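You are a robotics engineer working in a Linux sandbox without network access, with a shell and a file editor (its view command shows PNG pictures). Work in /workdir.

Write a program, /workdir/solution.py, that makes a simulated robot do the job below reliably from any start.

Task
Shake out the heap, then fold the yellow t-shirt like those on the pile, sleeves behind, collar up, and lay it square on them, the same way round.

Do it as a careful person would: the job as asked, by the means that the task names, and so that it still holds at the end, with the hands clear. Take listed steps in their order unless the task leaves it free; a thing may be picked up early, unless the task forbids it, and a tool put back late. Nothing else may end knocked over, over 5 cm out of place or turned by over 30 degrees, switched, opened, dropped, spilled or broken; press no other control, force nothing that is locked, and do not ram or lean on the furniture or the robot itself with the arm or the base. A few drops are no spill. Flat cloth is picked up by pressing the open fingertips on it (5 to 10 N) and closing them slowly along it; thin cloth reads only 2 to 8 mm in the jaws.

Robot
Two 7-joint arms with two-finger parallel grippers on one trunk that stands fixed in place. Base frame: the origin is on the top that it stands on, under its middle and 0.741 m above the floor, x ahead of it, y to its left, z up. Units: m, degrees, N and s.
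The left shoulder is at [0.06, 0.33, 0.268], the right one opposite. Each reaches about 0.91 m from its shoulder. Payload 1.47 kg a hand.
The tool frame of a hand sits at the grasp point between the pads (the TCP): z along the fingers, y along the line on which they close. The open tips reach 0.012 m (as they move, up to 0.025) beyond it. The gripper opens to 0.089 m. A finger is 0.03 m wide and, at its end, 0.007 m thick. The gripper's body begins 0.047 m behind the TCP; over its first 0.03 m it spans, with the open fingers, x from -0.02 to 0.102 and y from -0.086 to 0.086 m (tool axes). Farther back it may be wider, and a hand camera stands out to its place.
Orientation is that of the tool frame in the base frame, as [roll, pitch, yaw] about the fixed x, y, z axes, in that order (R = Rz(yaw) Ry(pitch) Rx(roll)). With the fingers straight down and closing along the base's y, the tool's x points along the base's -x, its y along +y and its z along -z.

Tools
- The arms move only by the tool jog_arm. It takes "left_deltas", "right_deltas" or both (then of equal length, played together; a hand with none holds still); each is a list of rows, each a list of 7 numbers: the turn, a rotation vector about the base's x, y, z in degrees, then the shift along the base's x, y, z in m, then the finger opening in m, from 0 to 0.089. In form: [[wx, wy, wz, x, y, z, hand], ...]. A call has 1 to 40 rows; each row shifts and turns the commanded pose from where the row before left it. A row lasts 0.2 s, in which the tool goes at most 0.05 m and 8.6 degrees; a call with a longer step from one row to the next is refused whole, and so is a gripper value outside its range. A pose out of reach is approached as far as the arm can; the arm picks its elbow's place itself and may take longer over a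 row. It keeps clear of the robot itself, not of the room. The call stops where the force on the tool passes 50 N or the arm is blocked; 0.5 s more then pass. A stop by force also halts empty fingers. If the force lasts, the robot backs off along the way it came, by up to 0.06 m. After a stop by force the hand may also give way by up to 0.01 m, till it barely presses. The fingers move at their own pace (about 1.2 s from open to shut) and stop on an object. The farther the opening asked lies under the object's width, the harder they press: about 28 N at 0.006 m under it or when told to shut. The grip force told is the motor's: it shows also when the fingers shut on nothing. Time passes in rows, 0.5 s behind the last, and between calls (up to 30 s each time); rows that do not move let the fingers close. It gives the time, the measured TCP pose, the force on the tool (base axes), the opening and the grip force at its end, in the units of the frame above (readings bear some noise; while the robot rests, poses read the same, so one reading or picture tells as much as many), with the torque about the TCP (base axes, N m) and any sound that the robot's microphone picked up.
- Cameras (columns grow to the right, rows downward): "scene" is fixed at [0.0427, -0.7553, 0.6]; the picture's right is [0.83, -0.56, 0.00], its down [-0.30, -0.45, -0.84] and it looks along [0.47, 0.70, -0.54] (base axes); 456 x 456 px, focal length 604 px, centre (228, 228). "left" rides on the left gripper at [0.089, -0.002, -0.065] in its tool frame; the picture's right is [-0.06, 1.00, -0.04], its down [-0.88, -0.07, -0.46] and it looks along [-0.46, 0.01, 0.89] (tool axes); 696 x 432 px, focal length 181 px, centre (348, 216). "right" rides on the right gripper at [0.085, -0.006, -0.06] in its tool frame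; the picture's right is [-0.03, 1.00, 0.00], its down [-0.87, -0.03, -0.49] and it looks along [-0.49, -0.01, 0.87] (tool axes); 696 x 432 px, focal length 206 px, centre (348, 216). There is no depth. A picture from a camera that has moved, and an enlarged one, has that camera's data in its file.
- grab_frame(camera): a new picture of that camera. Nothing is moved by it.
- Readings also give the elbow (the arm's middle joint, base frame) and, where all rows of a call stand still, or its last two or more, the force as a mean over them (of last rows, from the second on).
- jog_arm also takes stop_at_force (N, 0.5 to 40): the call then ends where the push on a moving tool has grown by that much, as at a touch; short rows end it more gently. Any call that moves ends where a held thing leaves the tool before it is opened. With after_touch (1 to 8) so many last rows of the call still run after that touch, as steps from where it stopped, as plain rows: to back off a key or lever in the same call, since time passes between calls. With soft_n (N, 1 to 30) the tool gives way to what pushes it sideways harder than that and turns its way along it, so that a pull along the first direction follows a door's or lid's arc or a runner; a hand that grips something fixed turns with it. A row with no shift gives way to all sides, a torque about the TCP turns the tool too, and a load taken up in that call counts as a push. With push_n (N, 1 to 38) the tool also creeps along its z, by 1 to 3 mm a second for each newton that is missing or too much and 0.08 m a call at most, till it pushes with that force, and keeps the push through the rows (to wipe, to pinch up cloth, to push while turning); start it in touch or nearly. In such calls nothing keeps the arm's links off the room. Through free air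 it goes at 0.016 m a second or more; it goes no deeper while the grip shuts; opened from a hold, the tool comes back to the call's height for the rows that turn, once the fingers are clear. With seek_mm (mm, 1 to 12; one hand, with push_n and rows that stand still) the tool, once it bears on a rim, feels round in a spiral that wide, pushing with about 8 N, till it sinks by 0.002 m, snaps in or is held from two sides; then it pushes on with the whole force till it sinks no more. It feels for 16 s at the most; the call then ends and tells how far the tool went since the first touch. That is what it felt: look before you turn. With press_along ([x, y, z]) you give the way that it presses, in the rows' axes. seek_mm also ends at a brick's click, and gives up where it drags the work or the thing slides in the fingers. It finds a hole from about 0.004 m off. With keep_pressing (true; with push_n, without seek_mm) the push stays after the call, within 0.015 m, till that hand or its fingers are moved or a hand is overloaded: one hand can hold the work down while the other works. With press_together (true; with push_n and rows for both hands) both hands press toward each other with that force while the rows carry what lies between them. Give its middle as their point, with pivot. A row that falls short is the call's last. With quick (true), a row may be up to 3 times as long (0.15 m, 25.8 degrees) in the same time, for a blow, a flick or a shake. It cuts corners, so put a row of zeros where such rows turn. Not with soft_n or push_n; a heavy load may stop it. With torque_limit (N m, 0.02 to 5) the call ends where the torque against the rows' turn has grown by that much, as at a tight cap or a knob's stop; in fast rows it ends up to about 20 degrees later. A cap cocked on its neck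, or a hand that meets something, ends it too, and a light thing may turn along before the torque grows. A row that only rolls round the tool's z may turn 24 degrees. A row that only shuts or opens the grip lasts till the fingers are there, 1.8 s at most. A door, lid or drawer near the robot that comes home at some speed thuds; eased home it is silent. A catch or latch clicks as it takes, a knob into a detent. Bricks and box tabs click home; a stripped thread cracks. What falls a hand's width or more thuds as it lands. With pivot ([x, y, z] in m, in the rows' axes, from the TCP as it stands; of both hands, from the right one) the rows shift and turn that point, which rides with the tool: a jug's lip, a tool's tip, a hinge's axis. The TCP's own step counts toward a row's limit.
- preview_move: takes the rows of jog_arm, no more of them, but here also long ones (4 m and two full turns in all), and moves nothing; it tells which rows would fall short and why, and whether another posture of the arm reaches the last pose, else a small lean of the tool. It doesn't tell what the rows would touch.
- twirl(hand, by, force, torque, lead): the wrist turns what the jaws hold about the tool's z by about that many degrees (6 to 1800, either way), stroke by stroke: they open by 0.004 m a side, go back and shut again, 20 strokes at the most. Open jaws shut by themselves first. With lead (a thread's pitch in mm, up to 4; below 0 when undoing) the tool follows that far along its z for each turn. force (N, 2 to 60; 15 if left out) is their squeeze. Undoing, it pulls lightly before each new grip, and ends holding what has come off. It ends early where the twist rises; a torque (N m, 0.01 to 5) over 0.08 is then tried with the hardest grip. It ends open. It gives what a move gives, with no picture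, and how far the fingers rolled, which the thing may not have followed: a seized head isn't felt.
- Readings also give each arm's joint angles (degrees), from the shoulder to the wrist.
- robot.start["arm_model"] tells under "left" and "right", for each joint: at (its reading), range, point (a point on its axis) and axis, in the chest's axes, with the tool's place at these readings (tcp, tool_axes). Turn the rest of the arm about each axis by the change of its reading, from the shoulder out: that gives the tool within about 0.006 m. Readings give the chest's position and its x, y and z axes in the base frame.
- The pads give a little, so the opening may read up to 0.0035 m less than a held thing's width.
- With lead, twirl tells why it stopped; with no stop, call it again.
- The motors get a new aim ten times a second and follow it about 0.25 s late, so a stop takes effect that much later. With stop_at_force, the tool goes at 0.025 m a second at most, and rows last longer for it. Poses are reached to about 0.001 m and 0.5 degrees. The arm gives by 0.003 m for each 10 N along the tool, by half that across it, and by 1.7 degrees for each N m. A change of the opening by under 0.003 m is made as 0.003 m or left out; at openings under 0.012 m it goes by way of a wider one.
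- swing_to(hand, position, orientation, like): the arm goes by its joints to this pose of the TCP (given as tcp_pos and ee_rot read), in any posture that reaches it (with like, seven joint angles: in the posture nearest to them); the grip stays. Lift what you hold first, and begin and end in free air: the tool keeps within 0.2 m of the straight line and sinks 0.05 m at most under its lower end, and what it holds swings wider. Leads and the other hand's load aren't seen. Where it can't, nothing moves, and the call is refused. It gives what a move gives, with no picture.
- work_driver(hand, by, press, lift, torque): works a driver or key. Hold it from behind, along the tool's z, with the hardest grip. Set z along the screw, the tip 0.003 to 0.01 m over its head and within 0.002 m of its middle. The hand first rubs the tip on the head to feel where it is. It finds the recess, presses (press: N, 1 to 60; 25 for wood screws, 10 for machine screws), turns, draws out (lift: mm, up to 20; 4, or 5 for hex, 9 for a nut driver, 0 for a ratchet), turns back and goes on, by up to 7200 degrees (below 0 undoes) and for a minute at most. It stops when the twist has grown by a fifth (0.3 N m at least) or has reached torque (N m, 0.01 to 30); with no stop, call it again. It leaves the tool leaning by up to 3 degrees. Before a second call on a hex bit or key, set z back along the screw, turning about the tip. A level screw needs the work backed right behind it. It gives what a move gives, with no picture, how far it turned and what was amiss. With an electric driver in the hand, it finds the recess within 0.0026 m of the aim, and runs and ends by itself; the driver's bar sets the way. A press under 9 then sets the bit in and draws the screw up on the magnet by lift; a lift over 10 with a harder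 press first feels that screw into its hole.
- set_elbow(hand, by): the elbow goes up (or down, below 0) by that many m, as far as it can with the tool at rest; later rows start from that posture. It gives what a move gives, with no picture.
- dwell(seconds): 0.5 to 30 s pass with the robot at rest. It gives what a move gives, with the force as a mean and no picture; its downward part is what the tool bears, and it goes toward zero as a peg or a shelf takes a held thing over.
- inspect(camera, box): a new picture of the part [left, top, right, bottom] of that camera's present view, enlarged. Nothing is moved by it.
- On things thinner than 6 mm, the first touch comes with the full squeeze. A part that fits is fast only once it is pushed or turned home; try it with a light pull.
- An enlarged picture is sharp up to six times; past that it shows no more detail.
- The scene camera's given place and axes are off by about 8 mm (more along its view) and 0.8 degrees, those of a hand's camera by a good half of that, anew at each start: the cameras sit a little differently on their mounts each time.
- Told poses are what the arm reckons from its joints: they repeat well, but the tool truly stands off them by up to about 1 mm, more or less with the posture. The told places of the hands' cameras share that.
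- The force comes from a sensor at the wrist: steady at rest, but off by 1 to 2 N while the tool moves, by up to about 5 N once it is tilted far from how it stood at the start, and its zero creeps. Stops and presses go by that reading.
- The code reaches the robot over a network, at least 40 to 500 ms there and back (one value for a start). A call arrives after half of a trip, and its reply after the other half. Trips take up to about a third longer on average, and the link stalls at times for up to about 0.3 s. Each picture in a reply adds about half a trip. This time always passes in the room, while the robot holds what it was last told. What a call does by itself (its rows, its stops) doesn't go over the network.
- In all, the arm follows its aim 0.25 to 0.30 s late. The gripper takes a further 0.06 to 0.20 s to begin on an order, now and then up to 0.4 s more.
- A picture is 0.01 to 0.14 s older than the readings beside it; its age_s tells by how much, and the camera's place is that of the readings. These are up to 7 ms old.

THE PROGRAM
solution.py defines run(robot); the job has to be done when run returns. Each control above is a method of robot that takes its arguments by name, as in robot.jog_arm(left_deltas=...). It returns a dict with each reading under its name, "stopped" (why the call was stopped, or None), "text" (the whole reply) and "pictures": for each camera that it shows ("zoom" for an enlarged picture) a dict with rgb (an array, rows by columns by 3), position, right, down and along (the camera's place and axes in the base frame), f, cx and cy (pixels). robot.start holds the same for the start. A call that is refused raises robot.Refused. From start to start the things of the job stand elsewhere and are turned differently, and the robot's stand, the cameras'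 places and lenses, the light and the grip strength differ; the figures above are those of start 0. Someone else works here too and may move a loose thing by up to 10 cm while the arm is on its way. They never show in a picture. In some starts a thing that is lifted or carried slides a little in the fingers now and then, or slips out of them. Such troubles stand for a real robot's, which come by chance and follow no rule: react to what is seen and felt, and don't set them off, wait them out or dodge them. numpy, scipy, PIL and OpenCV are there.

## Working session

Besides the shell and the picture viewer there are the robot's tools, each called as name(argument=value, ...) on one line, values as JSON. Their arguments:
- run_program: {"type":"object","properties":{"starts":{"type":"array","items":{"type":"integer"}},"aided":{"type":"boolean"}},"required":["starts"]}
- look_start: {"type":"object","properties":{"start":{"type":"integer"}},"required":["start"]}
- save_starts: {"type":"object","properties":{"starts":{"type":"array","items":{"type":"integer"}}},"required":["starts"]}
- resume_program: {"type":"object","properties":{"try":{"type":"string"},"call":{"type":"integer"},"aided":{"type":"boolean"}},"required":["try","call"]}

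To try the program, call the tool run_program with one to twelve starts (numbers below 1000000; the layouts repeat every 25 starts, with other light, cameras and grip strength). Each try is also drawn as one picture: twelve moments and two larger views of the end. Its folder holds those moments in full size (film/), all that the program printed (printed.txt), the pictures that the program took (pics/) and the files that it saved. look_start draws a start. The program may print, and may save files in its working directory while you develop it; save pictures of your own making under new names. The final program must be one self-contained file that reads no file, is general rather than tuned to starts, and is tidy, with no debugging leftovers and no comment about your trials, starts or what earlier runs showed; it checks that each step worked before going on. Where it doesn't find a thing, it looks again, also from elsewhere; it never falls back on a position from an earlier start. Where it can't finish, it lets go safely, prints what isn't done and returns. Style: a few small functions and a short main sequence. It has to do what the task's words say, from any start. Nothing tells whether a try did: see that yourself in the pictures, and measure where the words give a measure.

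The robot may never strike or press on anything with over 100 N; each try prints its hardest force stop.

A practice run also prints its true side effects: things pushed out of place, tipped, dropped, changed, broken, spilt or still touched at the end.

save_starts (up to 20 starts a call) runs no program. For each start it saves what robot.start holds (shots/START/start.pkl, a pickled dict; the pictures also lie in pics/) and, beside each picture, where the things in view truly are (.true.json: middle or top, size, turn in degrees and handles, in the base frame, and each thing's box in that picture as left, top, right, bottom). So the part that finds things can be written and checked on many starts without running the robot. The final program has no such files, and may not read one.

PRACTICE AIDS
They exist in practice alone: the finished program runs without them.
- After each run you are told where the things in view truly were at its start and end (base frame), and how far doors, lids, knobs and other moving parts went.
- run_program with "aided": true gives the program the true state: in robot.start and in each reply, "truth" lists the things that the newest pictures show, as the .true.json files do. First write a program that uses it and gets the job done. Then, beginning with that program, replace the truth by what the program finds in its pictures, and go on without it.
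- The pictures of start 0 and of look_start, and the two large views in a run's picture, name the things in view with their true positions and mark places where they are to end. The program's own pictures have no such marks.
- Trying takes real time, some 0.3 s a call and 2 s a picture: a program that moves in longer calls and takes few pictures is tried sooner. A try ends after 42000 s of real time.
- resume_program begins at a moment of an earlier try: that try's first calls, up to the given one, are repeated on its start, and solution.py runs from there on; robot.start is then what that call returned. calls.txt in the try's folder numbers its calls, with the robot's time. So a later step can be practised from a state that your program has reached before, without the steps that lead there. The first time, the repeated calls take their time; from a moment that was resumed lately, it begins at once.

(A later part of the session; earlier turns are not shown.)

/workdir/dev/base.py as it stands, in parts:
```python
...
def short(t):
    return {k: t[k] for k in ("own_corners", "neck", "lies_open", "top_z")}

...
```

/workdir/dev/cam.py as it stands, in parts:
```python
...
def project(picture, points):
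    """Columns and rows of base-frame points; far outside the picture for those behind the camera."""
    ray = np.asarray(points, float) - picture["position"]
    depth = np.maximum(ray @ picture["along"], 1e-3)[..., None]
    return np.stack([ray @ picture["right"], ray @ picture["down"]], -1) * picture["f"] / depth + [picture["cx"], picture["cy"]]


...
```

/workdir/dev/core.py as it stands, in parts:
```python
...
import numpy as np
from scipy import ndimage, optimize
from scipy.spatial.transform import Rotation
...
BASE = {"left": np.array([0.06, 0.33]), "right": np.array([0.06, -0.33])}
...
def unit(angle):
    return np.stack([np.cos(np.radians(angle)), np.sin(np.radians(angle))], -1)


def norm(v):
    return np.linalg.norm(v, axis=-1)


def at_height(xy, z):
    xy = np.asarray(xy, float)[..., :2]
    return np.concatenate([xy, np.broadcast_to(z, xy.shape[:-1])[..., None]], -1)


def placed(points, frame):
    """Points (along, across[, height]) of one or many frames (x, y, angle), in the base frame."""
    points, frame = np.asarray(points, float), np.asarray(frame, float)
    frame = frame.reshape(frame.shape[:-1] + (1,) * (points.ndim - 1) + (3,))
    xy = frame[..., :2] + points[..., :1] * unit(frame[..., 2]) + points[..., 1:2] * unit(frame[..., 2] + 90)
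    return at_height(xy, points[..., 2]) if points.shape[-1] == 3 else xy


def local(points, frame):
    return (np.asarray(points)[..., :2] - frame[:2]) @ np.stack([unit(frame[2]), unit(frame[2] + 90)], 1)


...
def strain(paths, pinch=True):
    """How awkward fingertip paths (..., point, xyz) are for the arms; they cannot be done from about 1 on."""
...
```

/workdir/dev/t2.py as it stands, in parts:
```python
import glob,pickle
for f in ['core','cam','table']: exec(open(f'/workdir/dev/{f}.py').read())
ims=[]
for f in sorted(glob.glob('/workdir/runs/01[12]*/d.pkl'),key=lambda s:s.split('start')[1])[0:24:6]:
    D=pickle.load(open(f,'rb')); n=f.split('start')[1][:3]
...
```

View /tmp/a.png

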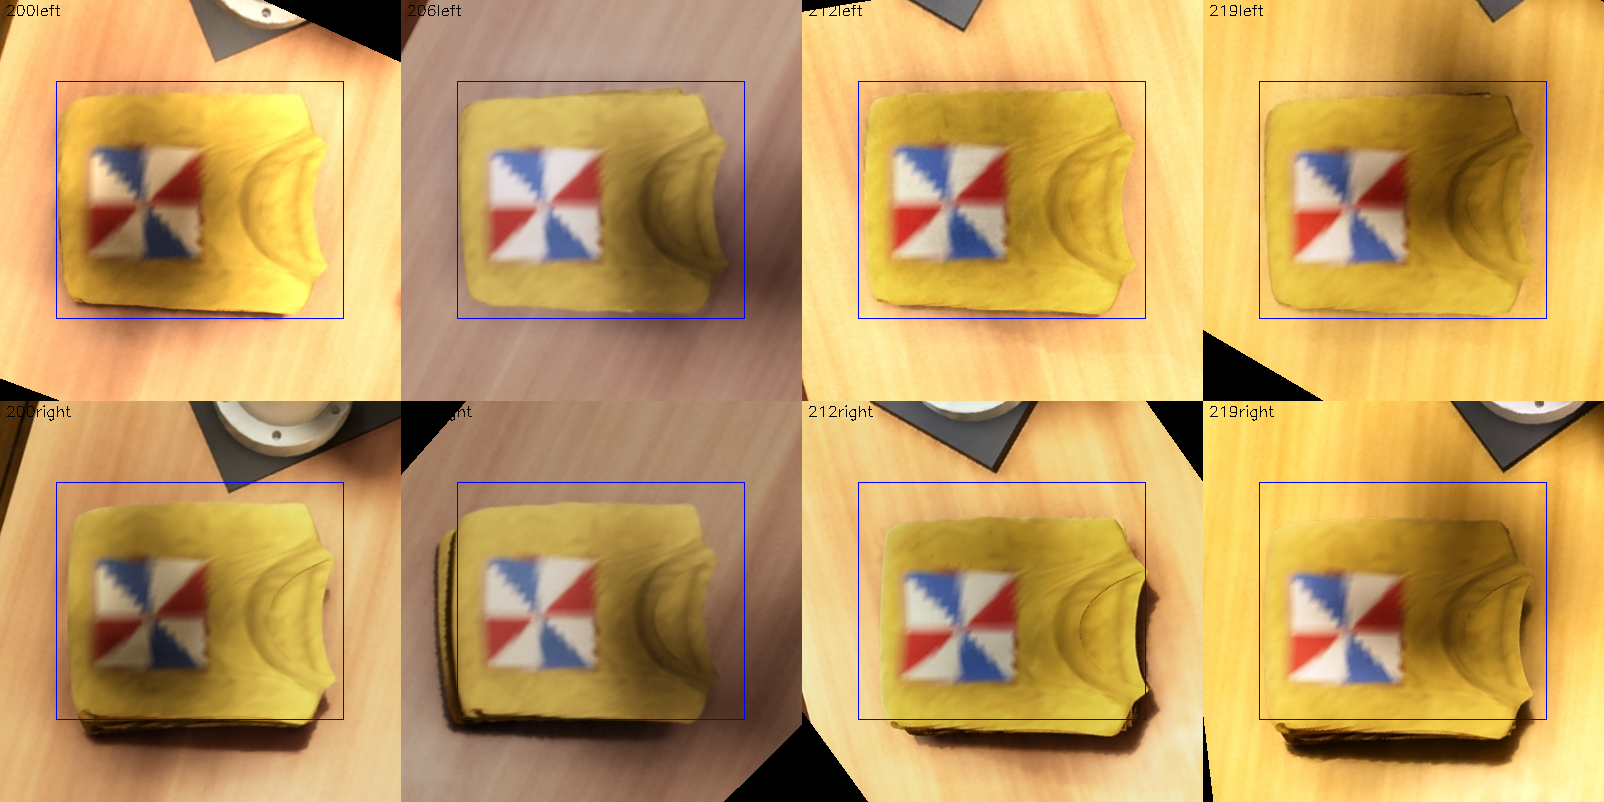

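```bash
cd /workdir
cat >> dev/cam.py <<'E'


def grid(frame, half, cell):
    """The base-frame points of a square raster round a frame; rows run across it, columns along it."""
    steps = np.arange(-half, half + cell / 2, cell)
    return placed(np.stack(np.meshgrid(steps, steps), -1), frame)


def from_above(picture, points, height):
    """A hand picture's log colours at the points of a level raster, and where they are seen clear of the fingers."""
    points = at_height(points, height)
    pixels = (project(picture, points) - 0.5).astype(np.float32)
    colours = cv2.remap(picture["rgb"].astype(np.float32), pixels, None, cv2.INTER_LINEAR,
                        borderMode=cv2.BORDER_REPLICATE)
    seen = np.all((pixels >= 0) & (pixels <= np.array(picture["rgb"].shape[1::-1]) - 1), -1)
    return np.log(colours + 12), seen & (pixels[..., 1] < picture["cy"] + 0.26 * picture["f"])


def blur(image, sigma):
    return cv2.GaussianBlur(np.asarray(image, np.float32), (0, 0), sigma)


def grown(mask, cells):
    """The mask grown by so many cells, or shrunk if below 0."""
    if cells < 0:
        return ~grown(~mask, -cells)
    return cv2.distanceTransform((~mask).astype(np.uint8), cv2.DIST_L2, 5) <= cells


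def largest(mask):
    labels, count = ndimage.label(mask)
    return labels == 1 + np.argmax(np.bincount(labels.ravel())[1:]) if count else mask
E
cat > dev/table.py <<'E'


def off_robot(points):
    """How far points of the table lie from the feet of the arms and of the trunk."""
    plates = [norm(np.maximum(np.abs(points[..., :2] - base) - [0.085, 0.068], 0)) for base in BASE.values()]
    return np.min(plates + [norm(points[..., :2]) - 0.06], 0)


def find_table(pictures, height):
    """The sides (nx, ny, d) of the part of the top that is seen, with n.p + d < 0 on it, and the angle of its grain."""
    points = grid([0.3, 0, 0], 0.9, 0.004)
    ahead = points[..., 0] > 0.16
    wood, other, slopes = False, False, 0
    for picture in pictures:
        colours, seen = from_above(picture, points, height)
        light = blur(colours[..., :2].mean(-1), 1)
        dy, dx = np.gradient(light)
        dark = light < np.median(light[seen & ahead & (norm(points) < 0.45)]) - 0.55
        wood, other = wood | seen, other | seen & (dark | (np.hypot(dx, dy) > 0.1))
        slopes = slopes + seen * (dx + 1j * dy) ** 2 / (dx ** 2 + dy ** 2 + 1e-5)
    top = grown(largest(grown(wood & ~other & ahead, -5)), 6)
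    feet = [base + [-0.08, side] for base in BASE.values() for side in (-0.06, 0.06)]
    sides = spatial.ConvexHull(np.vstack([points[top], feet])).equations
    return sides, np.degrees(np.angle(slopes[grown(top, -5)].sum())) / 2 + 90
E
sed -i 's/from scipy import ndimage, optimize/from scipy import ndimage, optimize, spatial/' dev/core.py
cat > dev/t1.py <<'E'
import glob,pickle
for f in ['core','cam','table']: exec(open(f'/workdir/dev/{f}.py').read())
ims=[];L={}
for f in sorted(glob.glob('/workdir/runs/01[12]*/d.pkl'),key=lambda s:s.split('start')[1]):
    D=pickle.load(open(f,'rb')); n=f.split('start')[1][:3]
    S,g=find_table([D['survey','right'],D['survey','left'],D['heap','right']],-0.005)
    print(n,round(g),end='; ')
    t=[t for t in D['truth'] if 'yaw' in t][0]; s=[t for t in D['truth'] if 'neck' in t][0]
    L[int(n)%25]=dict(sides=S,grain=g,pile=np.r_[t['centre'][:2],t['yaw']+90],shirt=s,z=s['own_corners'][3][2]-0.001)
    P=grid([0.3,-0.1,0],0.65,0.005)
    im,ok=from_above(D['survey','right'],P,-0.005); im=((np.exp(im)-12)*(0.5+0.5*ok[...,None])).astype(np.uint8)
    im[np.abs((P@S[:,:2].T+S[:,2]).max(-1))<0.003]=(0,0,255)
    im=np.ascontiguousarray(im.transpose(1,0,2)[::-1,::-1])[:200]
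    cv2.putText(im,n,(5,15),0,0.5,(255,255,255),1); ims.append(im)
pickle.dump(L,open('/workdir/dev/layouts.pkl','wb'))
cv2.imwrite('/tmp/a.png',np.vstack([np.hstack(ims[k:k+6]) for k in range(0,24,6)])[...,::-1])
print([(k,D[k]['along'],D[k]['cx'],D[k]['cy']) for k in [('heap','left'),('heapz','left')]])
E
python3 dev/t1.py
```

```text
200 134; 201 133; 202 83; 203 144; 204 136; 205 135; 206 91; 207 136; 208 137; 209 134; 210 134; 211 142; 212 139; 213 133; 215 143; 216 136; 217 136; 218 135; 219 135; 220 92; 221 138; 222 87; 223 138; 224 144; [(('heap', 'left'), array([-0.0542,  0.0234, -0.9982]), 348.0, 216.0), (('heapz', 'left'), array([-0.0544,  0.0235, -0.9982]), 45.6, 432.0)]
```

View /tmp/a.png

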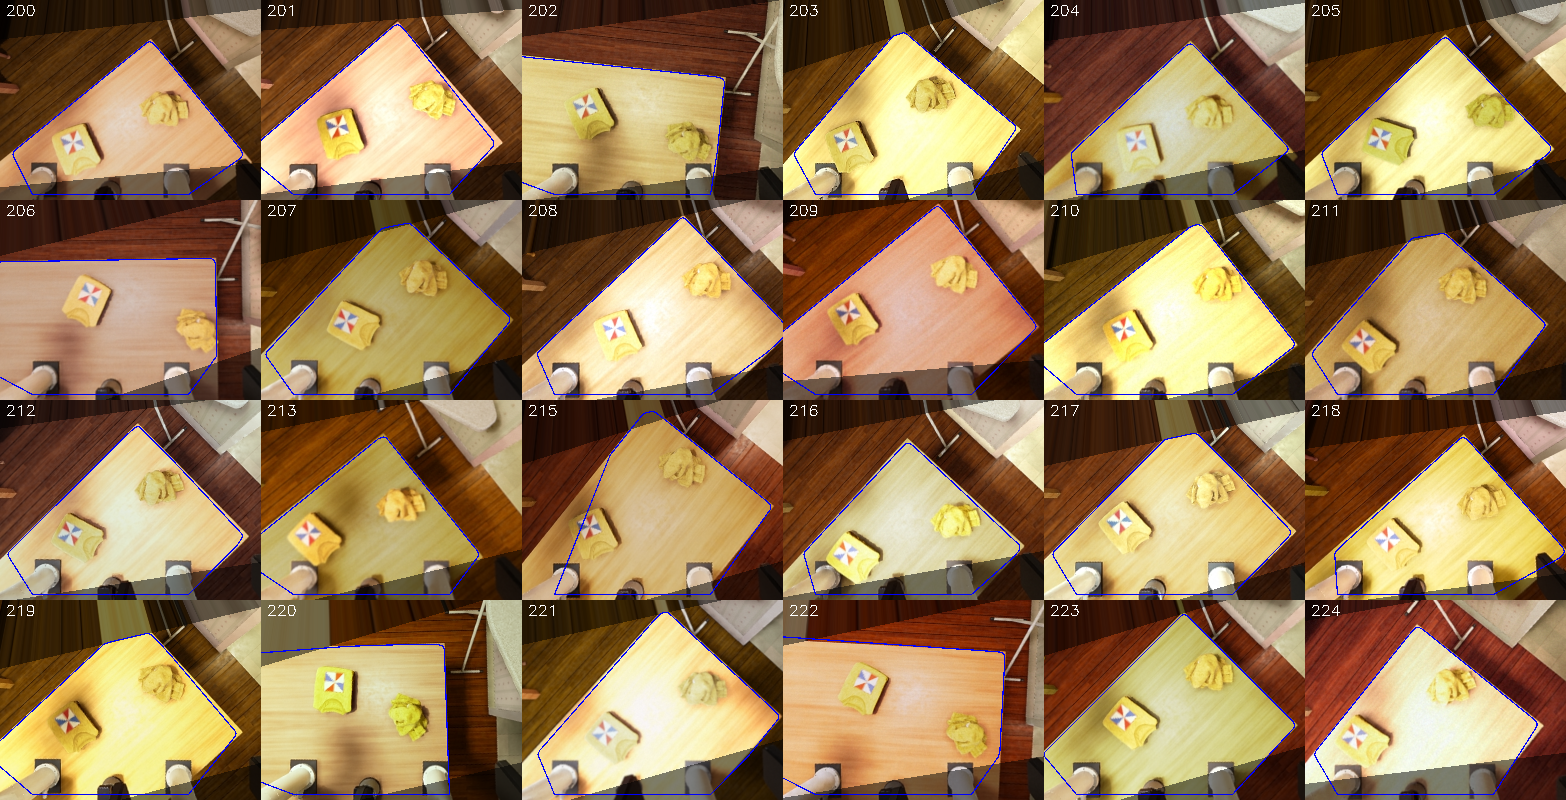

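```bash
cd /workdir; cat > dev/t3.py <<'E'
import glob,pickle,time
for f in ['core','cam','table']: exec(open(f'/workdir/dev/{f}.py').read())
L=pickle.load(open('/workdir/dev/layouts.pkl','rb'))
half=np.array([[0,0],[0,.08],[0,.16],[.08,.16],[.16,.16],[.24,.16],[.24,.21],[.32,.245],[.385,.16],[.42,.06]])
OUT=np.vstack([half,half[::-1]*[1,-1]])
def free(l,P):
    S=l['sides']
    q=np.abs(local(P,l['pile']))-[.115,.095]
    return np.min([-(P@S[:,:2].T+S[:,2]).max(-1),off_robot(P),norm(np.maximum(q,0))+np.minimum(q.max(-1),0)],0)
def two(a,b,F,pinch=True,fixed=False):
    A,B=placed(a,F),placed(b,F)
    c=strain({'left':A,'right':B},pinch)
    return c if fixed else np.minimum(c,strain({'left':B,'right':A},pinch))
M=np.array([1,-1,1])
for n,l in sorted(L.items()):
    F=np.stack(np.meshgrid(np.arange(0.15,0.65,0.02),np.arange(-.45,.3,0.02),np.arange(-180,180,10),indexing='ij'),-1).reshape(-1,3)
    F[:,:2]-=0.21*unit(F[:,2])
    fr=free(l,placed(OUT,F)).min(-1)
    F,fr=F[fr>0.005],fr[fr>0.005]
    lay=np.array([[.47,.15,.47],[.22,.15,.24],[0.01,.15,0]])
    hem=np.array([[.012,.15,0],[.012,.09,.05],[.012,.03,.01]]); cuff=np.array([[.32,.21,0],[.32,.09,.1],[.32,-.03,.01]])
    up=np.array([[.012,.075,0],[.2,.075,.17],[.39,.075,.01]])
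    C=np.array([two(lay,lay*M,F,False),two(hem,cuff,F),two(hem*M,cuff*M,F),two(up,up*M,F)])
    tot=C.sum(0)+np.maximum(0.03-fr,0)*10
    s=f'{n:2d} {len(F):5d}'
    for sign in (1,-1):
        t=tot-C[0]+two(lay*(M if sign<0 else 1),lay*(M if sign>0 else 1),F,False,True)
        i=t.argmin()
        s+=f" | {np.round(F[i],2)} fr {fr[i]:.3f} tot {t[i]:.2f} {np.round(C[1:,i],2)}"
    print(s)
E
python3 dev/t3.py 2>&1 | sed 's/e+02//g' | cut -c1-190 >/dev/null; sed -i '1a import numpy; numpy.set_printoptions(suppress=True)' dev/t3.py; python3 dev/t3.py | tr -s ' '
```

```text
 0 240 | [ 0.28 0.03 -60. ] fr 0.026 tot 0.62 [0. 0.09 0.29] | [ 0.59 -0.22 160. ] fr 0.005 tot 0.77 [0.37 0. 0.15]
 1 243 | [ 0.13 0.02 20. ] fr 0.006 tot 0.62 [0.19 0.01 0.11] | [ 0.6 0.07 -130. ] fr 0.005 tot 1.45 [0.09 0. 0.98]
 2 324 | [ 0.15 0.01 30. ] fr 0.006 tot 0.77 [0.3 0. 0.11] | [ 0.58 0.19 -170. ] fr 0.010 tot 1.33 [0. 0.43 0.68]
 3 609 | [ 0.2 -0.11 10. ] fr 0.023 tot 0.28 [0. 0.06 0.11] | [ 0.63 -0.15 150. ] fr 0.019 tot 0.26 [0. 0. 0.14]
 4 10 | [ 0.22 -0.07 -60. ] fr 0.011 tot 3.57 [0. 1.2 0.34] | [ 0.55 -0.1 -150. ] fr 0.010 tot 3.36 [0.52 0. 0.72]
 5 34 | [ 0.28 -0.03 -50. ] fr 0.008 tot 0.96 [0. 0.16 0.28] | [ 0.49 -0.35 120. ] fr 0.009 tot 1.86 [0.48 0. 0.78]
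 6 443 | [ 0.21 0.16 -20. ] fr 0.020 tot 0.35 [0.09 0. 0.12] | [ 0.6 0.13 -170. ] fr 0.020 tot 0.41 [0. 0.19 0.11]
 7 498 | [ 0.15 -0.02 20. ] fr 0.011 tot 0.35 [0.01 0. 0.11] | [ 0.59 -0.09 150. ] fr 0.007 tot 0.89 [0. 0. 0.11]
 8 1071 | [ 0.26 -0.25 10. ] fr 0.027 tot 0.57 [0.04 0.27 0.11] | [ 0.67 -0.29 150. ] fr 0.008 tot 2.38 [0.12 0. 1.68]
 9 2657 | [ 0.24 -0.19 10. ] fr 0.060 tot 0.29 [0. 0.1 0.11] | [ 0.63 -0.24 160. ] fr 0.015 tot 0.79 [0.3 0. 0.31]
10 712 | [ 0.24 -0.21 10. ] fr 0.019 tot 0.43 [0. 0.13 0.12] | [ 0.63 -0.27 150. ] fr 0.007 tot 1.20 [0.13 0. 0.7 ]
11 1390 | [ 0.22 -0.13 10. ] fr 0.032 tot 0.24 [0. 0.07 0.11] | [ 0.65 -0.14 160. ] fr 0.033 tot 0.13 [0. 0. 0.12]
12 469 | [ 0.23 -0.18 20. ] fr 0.029 tot 0.32 [0. 0.14 0.11] | [ 0.65 -0.2 160. ] fr 0.010 tot 0.61 [0.15 0. 0.25]
13 234 | [ 0.19 -0.08 20. ] fr 0.008 tot 0.40 [0.03 0. 0.11] | [ 0.61 -0.14 140. ] fr 0.005 tot 0.50 [0. 0. 0.13]
15 2249 | [ 0.24 -0.19 10. ] fr 0.061 tot 0.29 [0. 0.1 0.11] | [ 0.61 -0.25 150. ] fr 0.023 tot 0.65 [0.14 0. 0.38]
16 208 | [ 0.28 0.07 -50. ] fr 0.014 tot 0.45 [0. 0.02 0.13] | [ 0.59 -0.14 160. ] fr 0.008 tot 0.48 [0.15 0. 0.11]
17 407 | [ 0.22 -0.21 10. ] fr 0.016 tot 0.58 [0. 0.23 0.15] | [ 0.61 -0.29 150. ] fr 0.006 tot 1.35 [0.31 0. 0.68]
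18 209 | [ 0.26 -0.03 -50. ] fr 0.012 tot 0.96 [0. 0.32 0.23] | [ 0.59 -0.29 150. ] fr 0.018 tot 1.14 [0.45 0. 0.51]
19 770 | [ 0.24 -0.15 10. ] fr 0.025 tot 0.37 [0. 0.13 0.11] | [ 0.63 -0.22 160. ] fr 0.012 tot 0.62 [0.2 0. 0.23]
20 492 | [ 0.24 0.19 -10. ] fr 0.045 tot 0.29 [0.1 0. 0.11] | [ 0.63 0.2 -160. ] fr 0.025 tot 0.33 [0. 0.11 0.17]
21 1396 | [ 0.24 -0.23 10. ] fr 0.020 tot 0.51 [0.01 0.2 0.12] | [ 0.67 -0.25 150. ] fr 0.014 tot 1.38 [0.01 0. 1. ]
22 1476 | [ 0.26 0.09 10. ] fr 0.029 tot 0.27 [0.02 0. 0.12] | [ 0.63 0.2 -160. ] fr 0.017 tot 0.41 [0. 0.11 0.17]
23 524 | [ 0.13 -0. 20. ] fr 0.014 tot 0.46 [0.14 0. 0.11] | [ 0.57 -0.07 150. ] fr 0.017 tot 1.41 [0. 0. 0.11]
24 816 | [ 0.29 0.06 -40. ] fr 0.030 tot 0.26 [0. 0. 0.12] | [ 0.63 -0.17 150. ] fr 0.023 tot 0.26 [0. 0. 0.17]
```

```bash
cd /workdir && ls dev runs && cat dev/core.py
```

```text
dev:
base.py
cam.py
core.py
layouts.pkl
m.py
t1.py
t2.py
t3.py
table.py
u.py

runs:
002_start1
004_start0
005_start25
005_start50
005_start75
006_start1
006_start14
006_start16
006_start2
006_start20
006_start3
006_start4
006_start5
006_start6
006_start7
006_start8
006_start9
007_start25
008_start25
009_start0
010_start100
010_start125
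010_start150
010_start25
010_start50
010_start75
011_start200
011_start210
011_start211
011_start212
011_start213
011_start215
011_start217
011_start218
011_start219
011_start221
011_start222
011_start223
012_start201
012_start202
012_start203
012_start204
012_start205
012_start206
012_start207
012_start208
012_start209
012_start216
012_start220
012_start224
"""Shake out a heaped t-shirt, fold it like those on the pile and lay it on them."""
import cv2
import numpy as np
from scipy import ndimage, optimize, spatial
from scipy.spatial.transform import Rotation

HANDS = ("left", "right")
BASE = {"left": np.array([0.06, 0.33]), "right": np.array([0.06, -0.33])}
SHOULDER_Z, UPPER_ARM, FOREARM = 0.268, 0.298, 0.351
TOOL, WRIST_OFFSET, TIP = 0.271, 0.076, 0.024   # wrist to fingertips, wrist to tool axis, TCP to fingertips
WRIST_RANGE = (0.145, 0.63)                     # usable distance of the wrist from the shoulder
OPEN = 0.089


class Failed(Exception):
    """A step that cannot be done."""


# ---------------------------------------------------------------- geometry

def wrap(angle):
    return (angle + 180) % 360 - 180


def bearing(v):
    v = np.asarray(v)
    return np.degrees(np.arctan2(v[..., 1], v[..., 0]))


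def unit(angle):
    return np.stack([np.cos(np.radians(angle)), np.sin(np.radians(angle))], -1)


def norm(v):
    return np.linalg.norm(v, axis=-1)


def at_height(xy, z):
    xy = np.asarray(xy, float)[..., :2]
    return np.concatenate([xy, np.broadcast_to(z, xy.shape[:-1])[..., None]], -1)


def placed(points, frame):
    """Points (along, across[, height]) of one or many frames (x, y, angle), in the base frame."""
    points, frame = np.asarray(points, float), np.asarray(frame, float)
    frame = frame.reshape(frame.shape[:-1] + (1,) * (points.ndim - 1) + (3,))
    xy = frame[..., :2] + points[..., :1] * unit(frame[..., 2]) + points[..., 1:2] * unit(frame[..., 2] + 90)
    return at_height(xy, points[..., 2]) if points.shape[-1] == 3 else xy


def local(points, frame):
    return (np.asarray(points)[..., :2] - frame[:2]) @ np.stack([unit(frame[2]), unit(frame[2] + 90)], 1)


# ---------------------------------------------------------------- what the arms can reach

def azimuth(hand, tip):
    return bearing(np.asarray(tip)[..., :2] - BASE[hand])


def lean_for(hand, tip):
    """The least outward (or, below 0, inward) lean of the fingers with which the arm reaches a point."""
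    out, up = norm(tip[..., :2] - BASE[hand]), tip[..., 2] - SHOULDER_Z
    far, link = np.hypot(out, up), np.hypot(TOOL, WRIST_OFFSET)
    straight = np.arctan2(out, -up) - np.arctan2(WRIST_OFFSET, TOOL)
    most, least = (straight - np.arccos(np.clip((far ** 2 + link ** 2 - d ** 2) / (2 * far * link), -1, 1))
                   for d in WRIST_RANGE)
    return np.degrees(np.clip(0, least, most))


BALL_RADII = np.array([0.025, 0.055, 0.05, 0.055, 0.06, 0.055, 0.06, 0.07, 0.08, 0.07, 0.07])


def arm_balls(hand, tip):
    """Centres of balls that cover the arm from fingers to foot, and by how much it falls short."""
    out = norm(tip[..., :2] - BASE[hand])
    lean = lean_for(hand, tip)
    end, back = np.stack([out, tip[..., 2] - SHOULDER_Z], -1), unit(90 + lean)
    wrist = end + TOOL * back - WRIST_OFFSET * unit(lean)
    far = norm(wrist)
    bend = np.arccos(np.clip((far ** 2 + UPPER_ARM ** 2 - FOREARM ** 2) / (2 * far * UPPER_ARM), -1, 1))
    elbow = UPPER_ARM * unit(bearing(wrist) + np.degrees(bend))
    flat = np.stack([end + d * back for d in (0.03, 0.1, 0.18, 0.26)]
                    + [wrist + f * (elbow - wrist) for f in (0, 0.25, 0.5, 0.75, 1)]
                    + [0 * wrist, 0 * wrist - [0, 0.16]], -2)
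    xy = BASE[hand] + flat[..., :1] * unit(azimuth(hand, tip))[..., None, :]
    return at_height(xy, flat[..., 1] + SHOULDER_Z), np.maximum(far - WRIST_RANGE[1], 0)


def room(tips):
    """The least gap between the arms, and to the trunk, with the fingertips at these points; below 0 out of reach."""
    balls = {hand: arm_balls(hand, tip) for hand, tip in tips.items()}
    gaps = [np.where(short > 0.003, -short, (norm(b[..., :2]) - BALL_RADII - 0.04).min(-1))
            for b, short in balls.values()]
    if len(balls) == 2:
        apart = norm(balls["left"][0][..., :, None, :] - balls["right"][0][..., None, :, :])
        gaps.append((apart - BALL_RADII[:, None] - BALL_RADII).min((-1, -2)))
    return np.min(gaps, 0)


def strain(paths, pinch=True):
    """How awkward fingertip paths (..., point, xyz) are for the arms; they cannot be done from about 1 on."""
    cost = (np.maximum(0.06 - room(paths).min(-1), 0) / 0.06) ** 2
    for hand, path in paths.items():
        lean = np.abs(lean_for(hand, path))
        cost = cost + pinch * (lean[..., 0] / 30) ** 2 + (lean[..., -1] / 60) ** 2 + (lean.max(-1) / 150) ** 2
    return cost


def shared_out(paths, pinch=True):
    """Gives one or two paths to the hands that do them best; returns them by hand, and the strain."""
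    options = [dict(zip(hands, paths)) for hands in (HANDS, HANDS[::-1])]
    best = min(options, key=lambda option: strain(option, pinch))
    return best, strain(best, pinch)


def tool_rotation(hand, tip, heading, lean):
    """Fingers down with the camera toward heading, then leant away from the arm's foot."""
    axis = at_height(unit(azimuth(hand, tip) - 90), 0)
    upright = Rotation.from_euler("xz", np.stack([180 + 0 * heading, heading], -1), degrees=True)
    return Rotation.from_rotvec(axis * np.asarray(lean)[..., None], degrees=True) * upright


# ---------------------------------------------------------------- moving

class Arms:
    """Moves the hands. A pose is the fingertips' x, y, z, the camera's heading, and a lean beyond the needed one."""

    def __init__(self, robot):
        self.robot, self.reading = robot, robot.start
        self.opening = dict.fromkeys(HANDS, OPEN)

    def tcp(self, hand):
        return (np.array(self.reading[hand + "_tcp_pos"]),
                Rotation.from_euler("xyz", self.reading[hand + "_ee_rot"], degrees=True))

    def pose(self, hand):
        position, rotation = self.tcp(hand)
        along = rotation.apply([0, 0, 1])
        tip = position + TIP * along
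        out = azimuth(hand, tip)
        lean = bearing([-along[2], along[:2] @ unit(out)])
        roll = bearing((tool_rotation(hand, tip, out, lean).inv() * rotation).apply([1, 0, 0]))
        return np.r_[tip, out - roll, lean - lean_for(hand, tip)]

    def jog(self, rows, **options):
        """Plays rows of turns and shifts; tells whether all of them ran."""
        for first in range(0, len(next(iter(rows.values()))), 40):
            deltas = {hand + "_deltas": [[*map(float, row), self.opening[hand]][:7] for row in part[first:first + 40]]
                      for hand, part in rows.items()}
            self.reading = self.robot.jog_arm(**deltas, **options)
            if self.reading["stopped"] or "out of reach" in self.reading["text"]:
                return False
        return True

    def move(self, ways, step=0.04, ease=True, **options):
        """Takes the hands through their poses together, by at most step metres a row."""
        turn = 20 if options.get("quick") else 7.5
        ways = {hand: np.vstack([self.pose(hand), way]) for hand, way in ways.items()}
        last = len(next(iter(ways.values()))) - 1

        def rows_at(times, hand):
            poses = np.stack([np.interp(times, np.arange(last + 1), column) for column in ways[hand].T], -1)
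            tips = poses[:, :3]
            turns = tool_rotation(hand, tips, poses[:, 3], poses[:, 4] + lean_for(hand, tips))
            askew = (self.tcp(hand)[1] * turns[0].inv()).as_rotvec()
            turns = Rotation.from_rotvec(np.maximum(1 - times, 0)[:, None] * askew) * turns
            return np.hstack([(turns[1:] * turns[:-1].inv()).as_rotvec(degrees=True),
                              np.diff(tips - TIP * turns.apply([0, 0, 1]), axis=0)])

        fine = np.linspace(0, last, 60 * last + 1)
        effort = np.max([np.maximum(norm(rows[:, :3]) / turn, norm(rows[:, 3:]) / step)
                         for rows in (rows_at(fine, hand) for hand in ways)], 0)
        effort = np.r_[0, np.cumsum(effort + 1e-9)]
        pace = np.ones(int(np.ceil(effort[-1])))
        if ease:
            pace = np.convolve(pace, [1, 1, 1])
        times = np.interp(np.r_[0, np.cumsum(pace)] / pace.sum() * effort[-1], effort, fine)
        return self.jog({hand: rows_at(times, hand) for hand in ways}, **options)

    def travel(self, goals):
        """Takes empty hands to their poses: up, across by a way that keeps the arms apart, and down."""
        now = {hand: self.pose(hand) for hand in HANDS}
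        goals = {**now, **goals}

        def way(hand, tucked):
            ends = np.array([now[hand], goals[hand]])
            ends[:, 2] = np.maximum(ends[:, 2], 0.16)
            poses = np.linspace(*ends, 9)
            if tucked:
                out = np.interp(np.arange(9), [0, 2, 6, 8], np.repeat(azimuth(hand, ends), 2))
                far = np.interp(np.arange(9), [0, 2, 6, 8], np.insert(norm(ends[:, :2] - BASE[hand]), 1, [0.24, 0.24]))
            else:
                out, far = np.linspace(*azimuth(hand, ends), 9), np.linspace(*norm(ends[:, :2] - BASE[hand]), 9)
            poses[:, :2] = BASE[hand] + far[:, None] * unit(out)
            poses[:, 3] = out + np.linspace(*wrap(ends[:, 3] - azimuth(hand, ends)), 9)
            return np.vstack([poses, np.r_[goals[hand][:3], poses[-1, 3:]]])

        options = [{"left": way("left", a), "right": way("right", b)} for a, b in ((0, 0), (1, 0), (0, 1), (1, 1))]
        best = max(options, key=lambda ways: min(room({h: w[1:-2, :3] for h, w in ways.items()}).min(), 0.06))
        return self.move(best, step=0.1, ease=False, quick=True)

    def shift(self, hands, by, rows=1, **options):
        return self.jog({hand: [np.r_[0, 0, 0, np.divide(by, rows)]] * rows for hand in hands}, **options)

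    def holds(self, hands):
        return all(self.reading[hand + "_width"] > 0.0008 for hand in hands)
```

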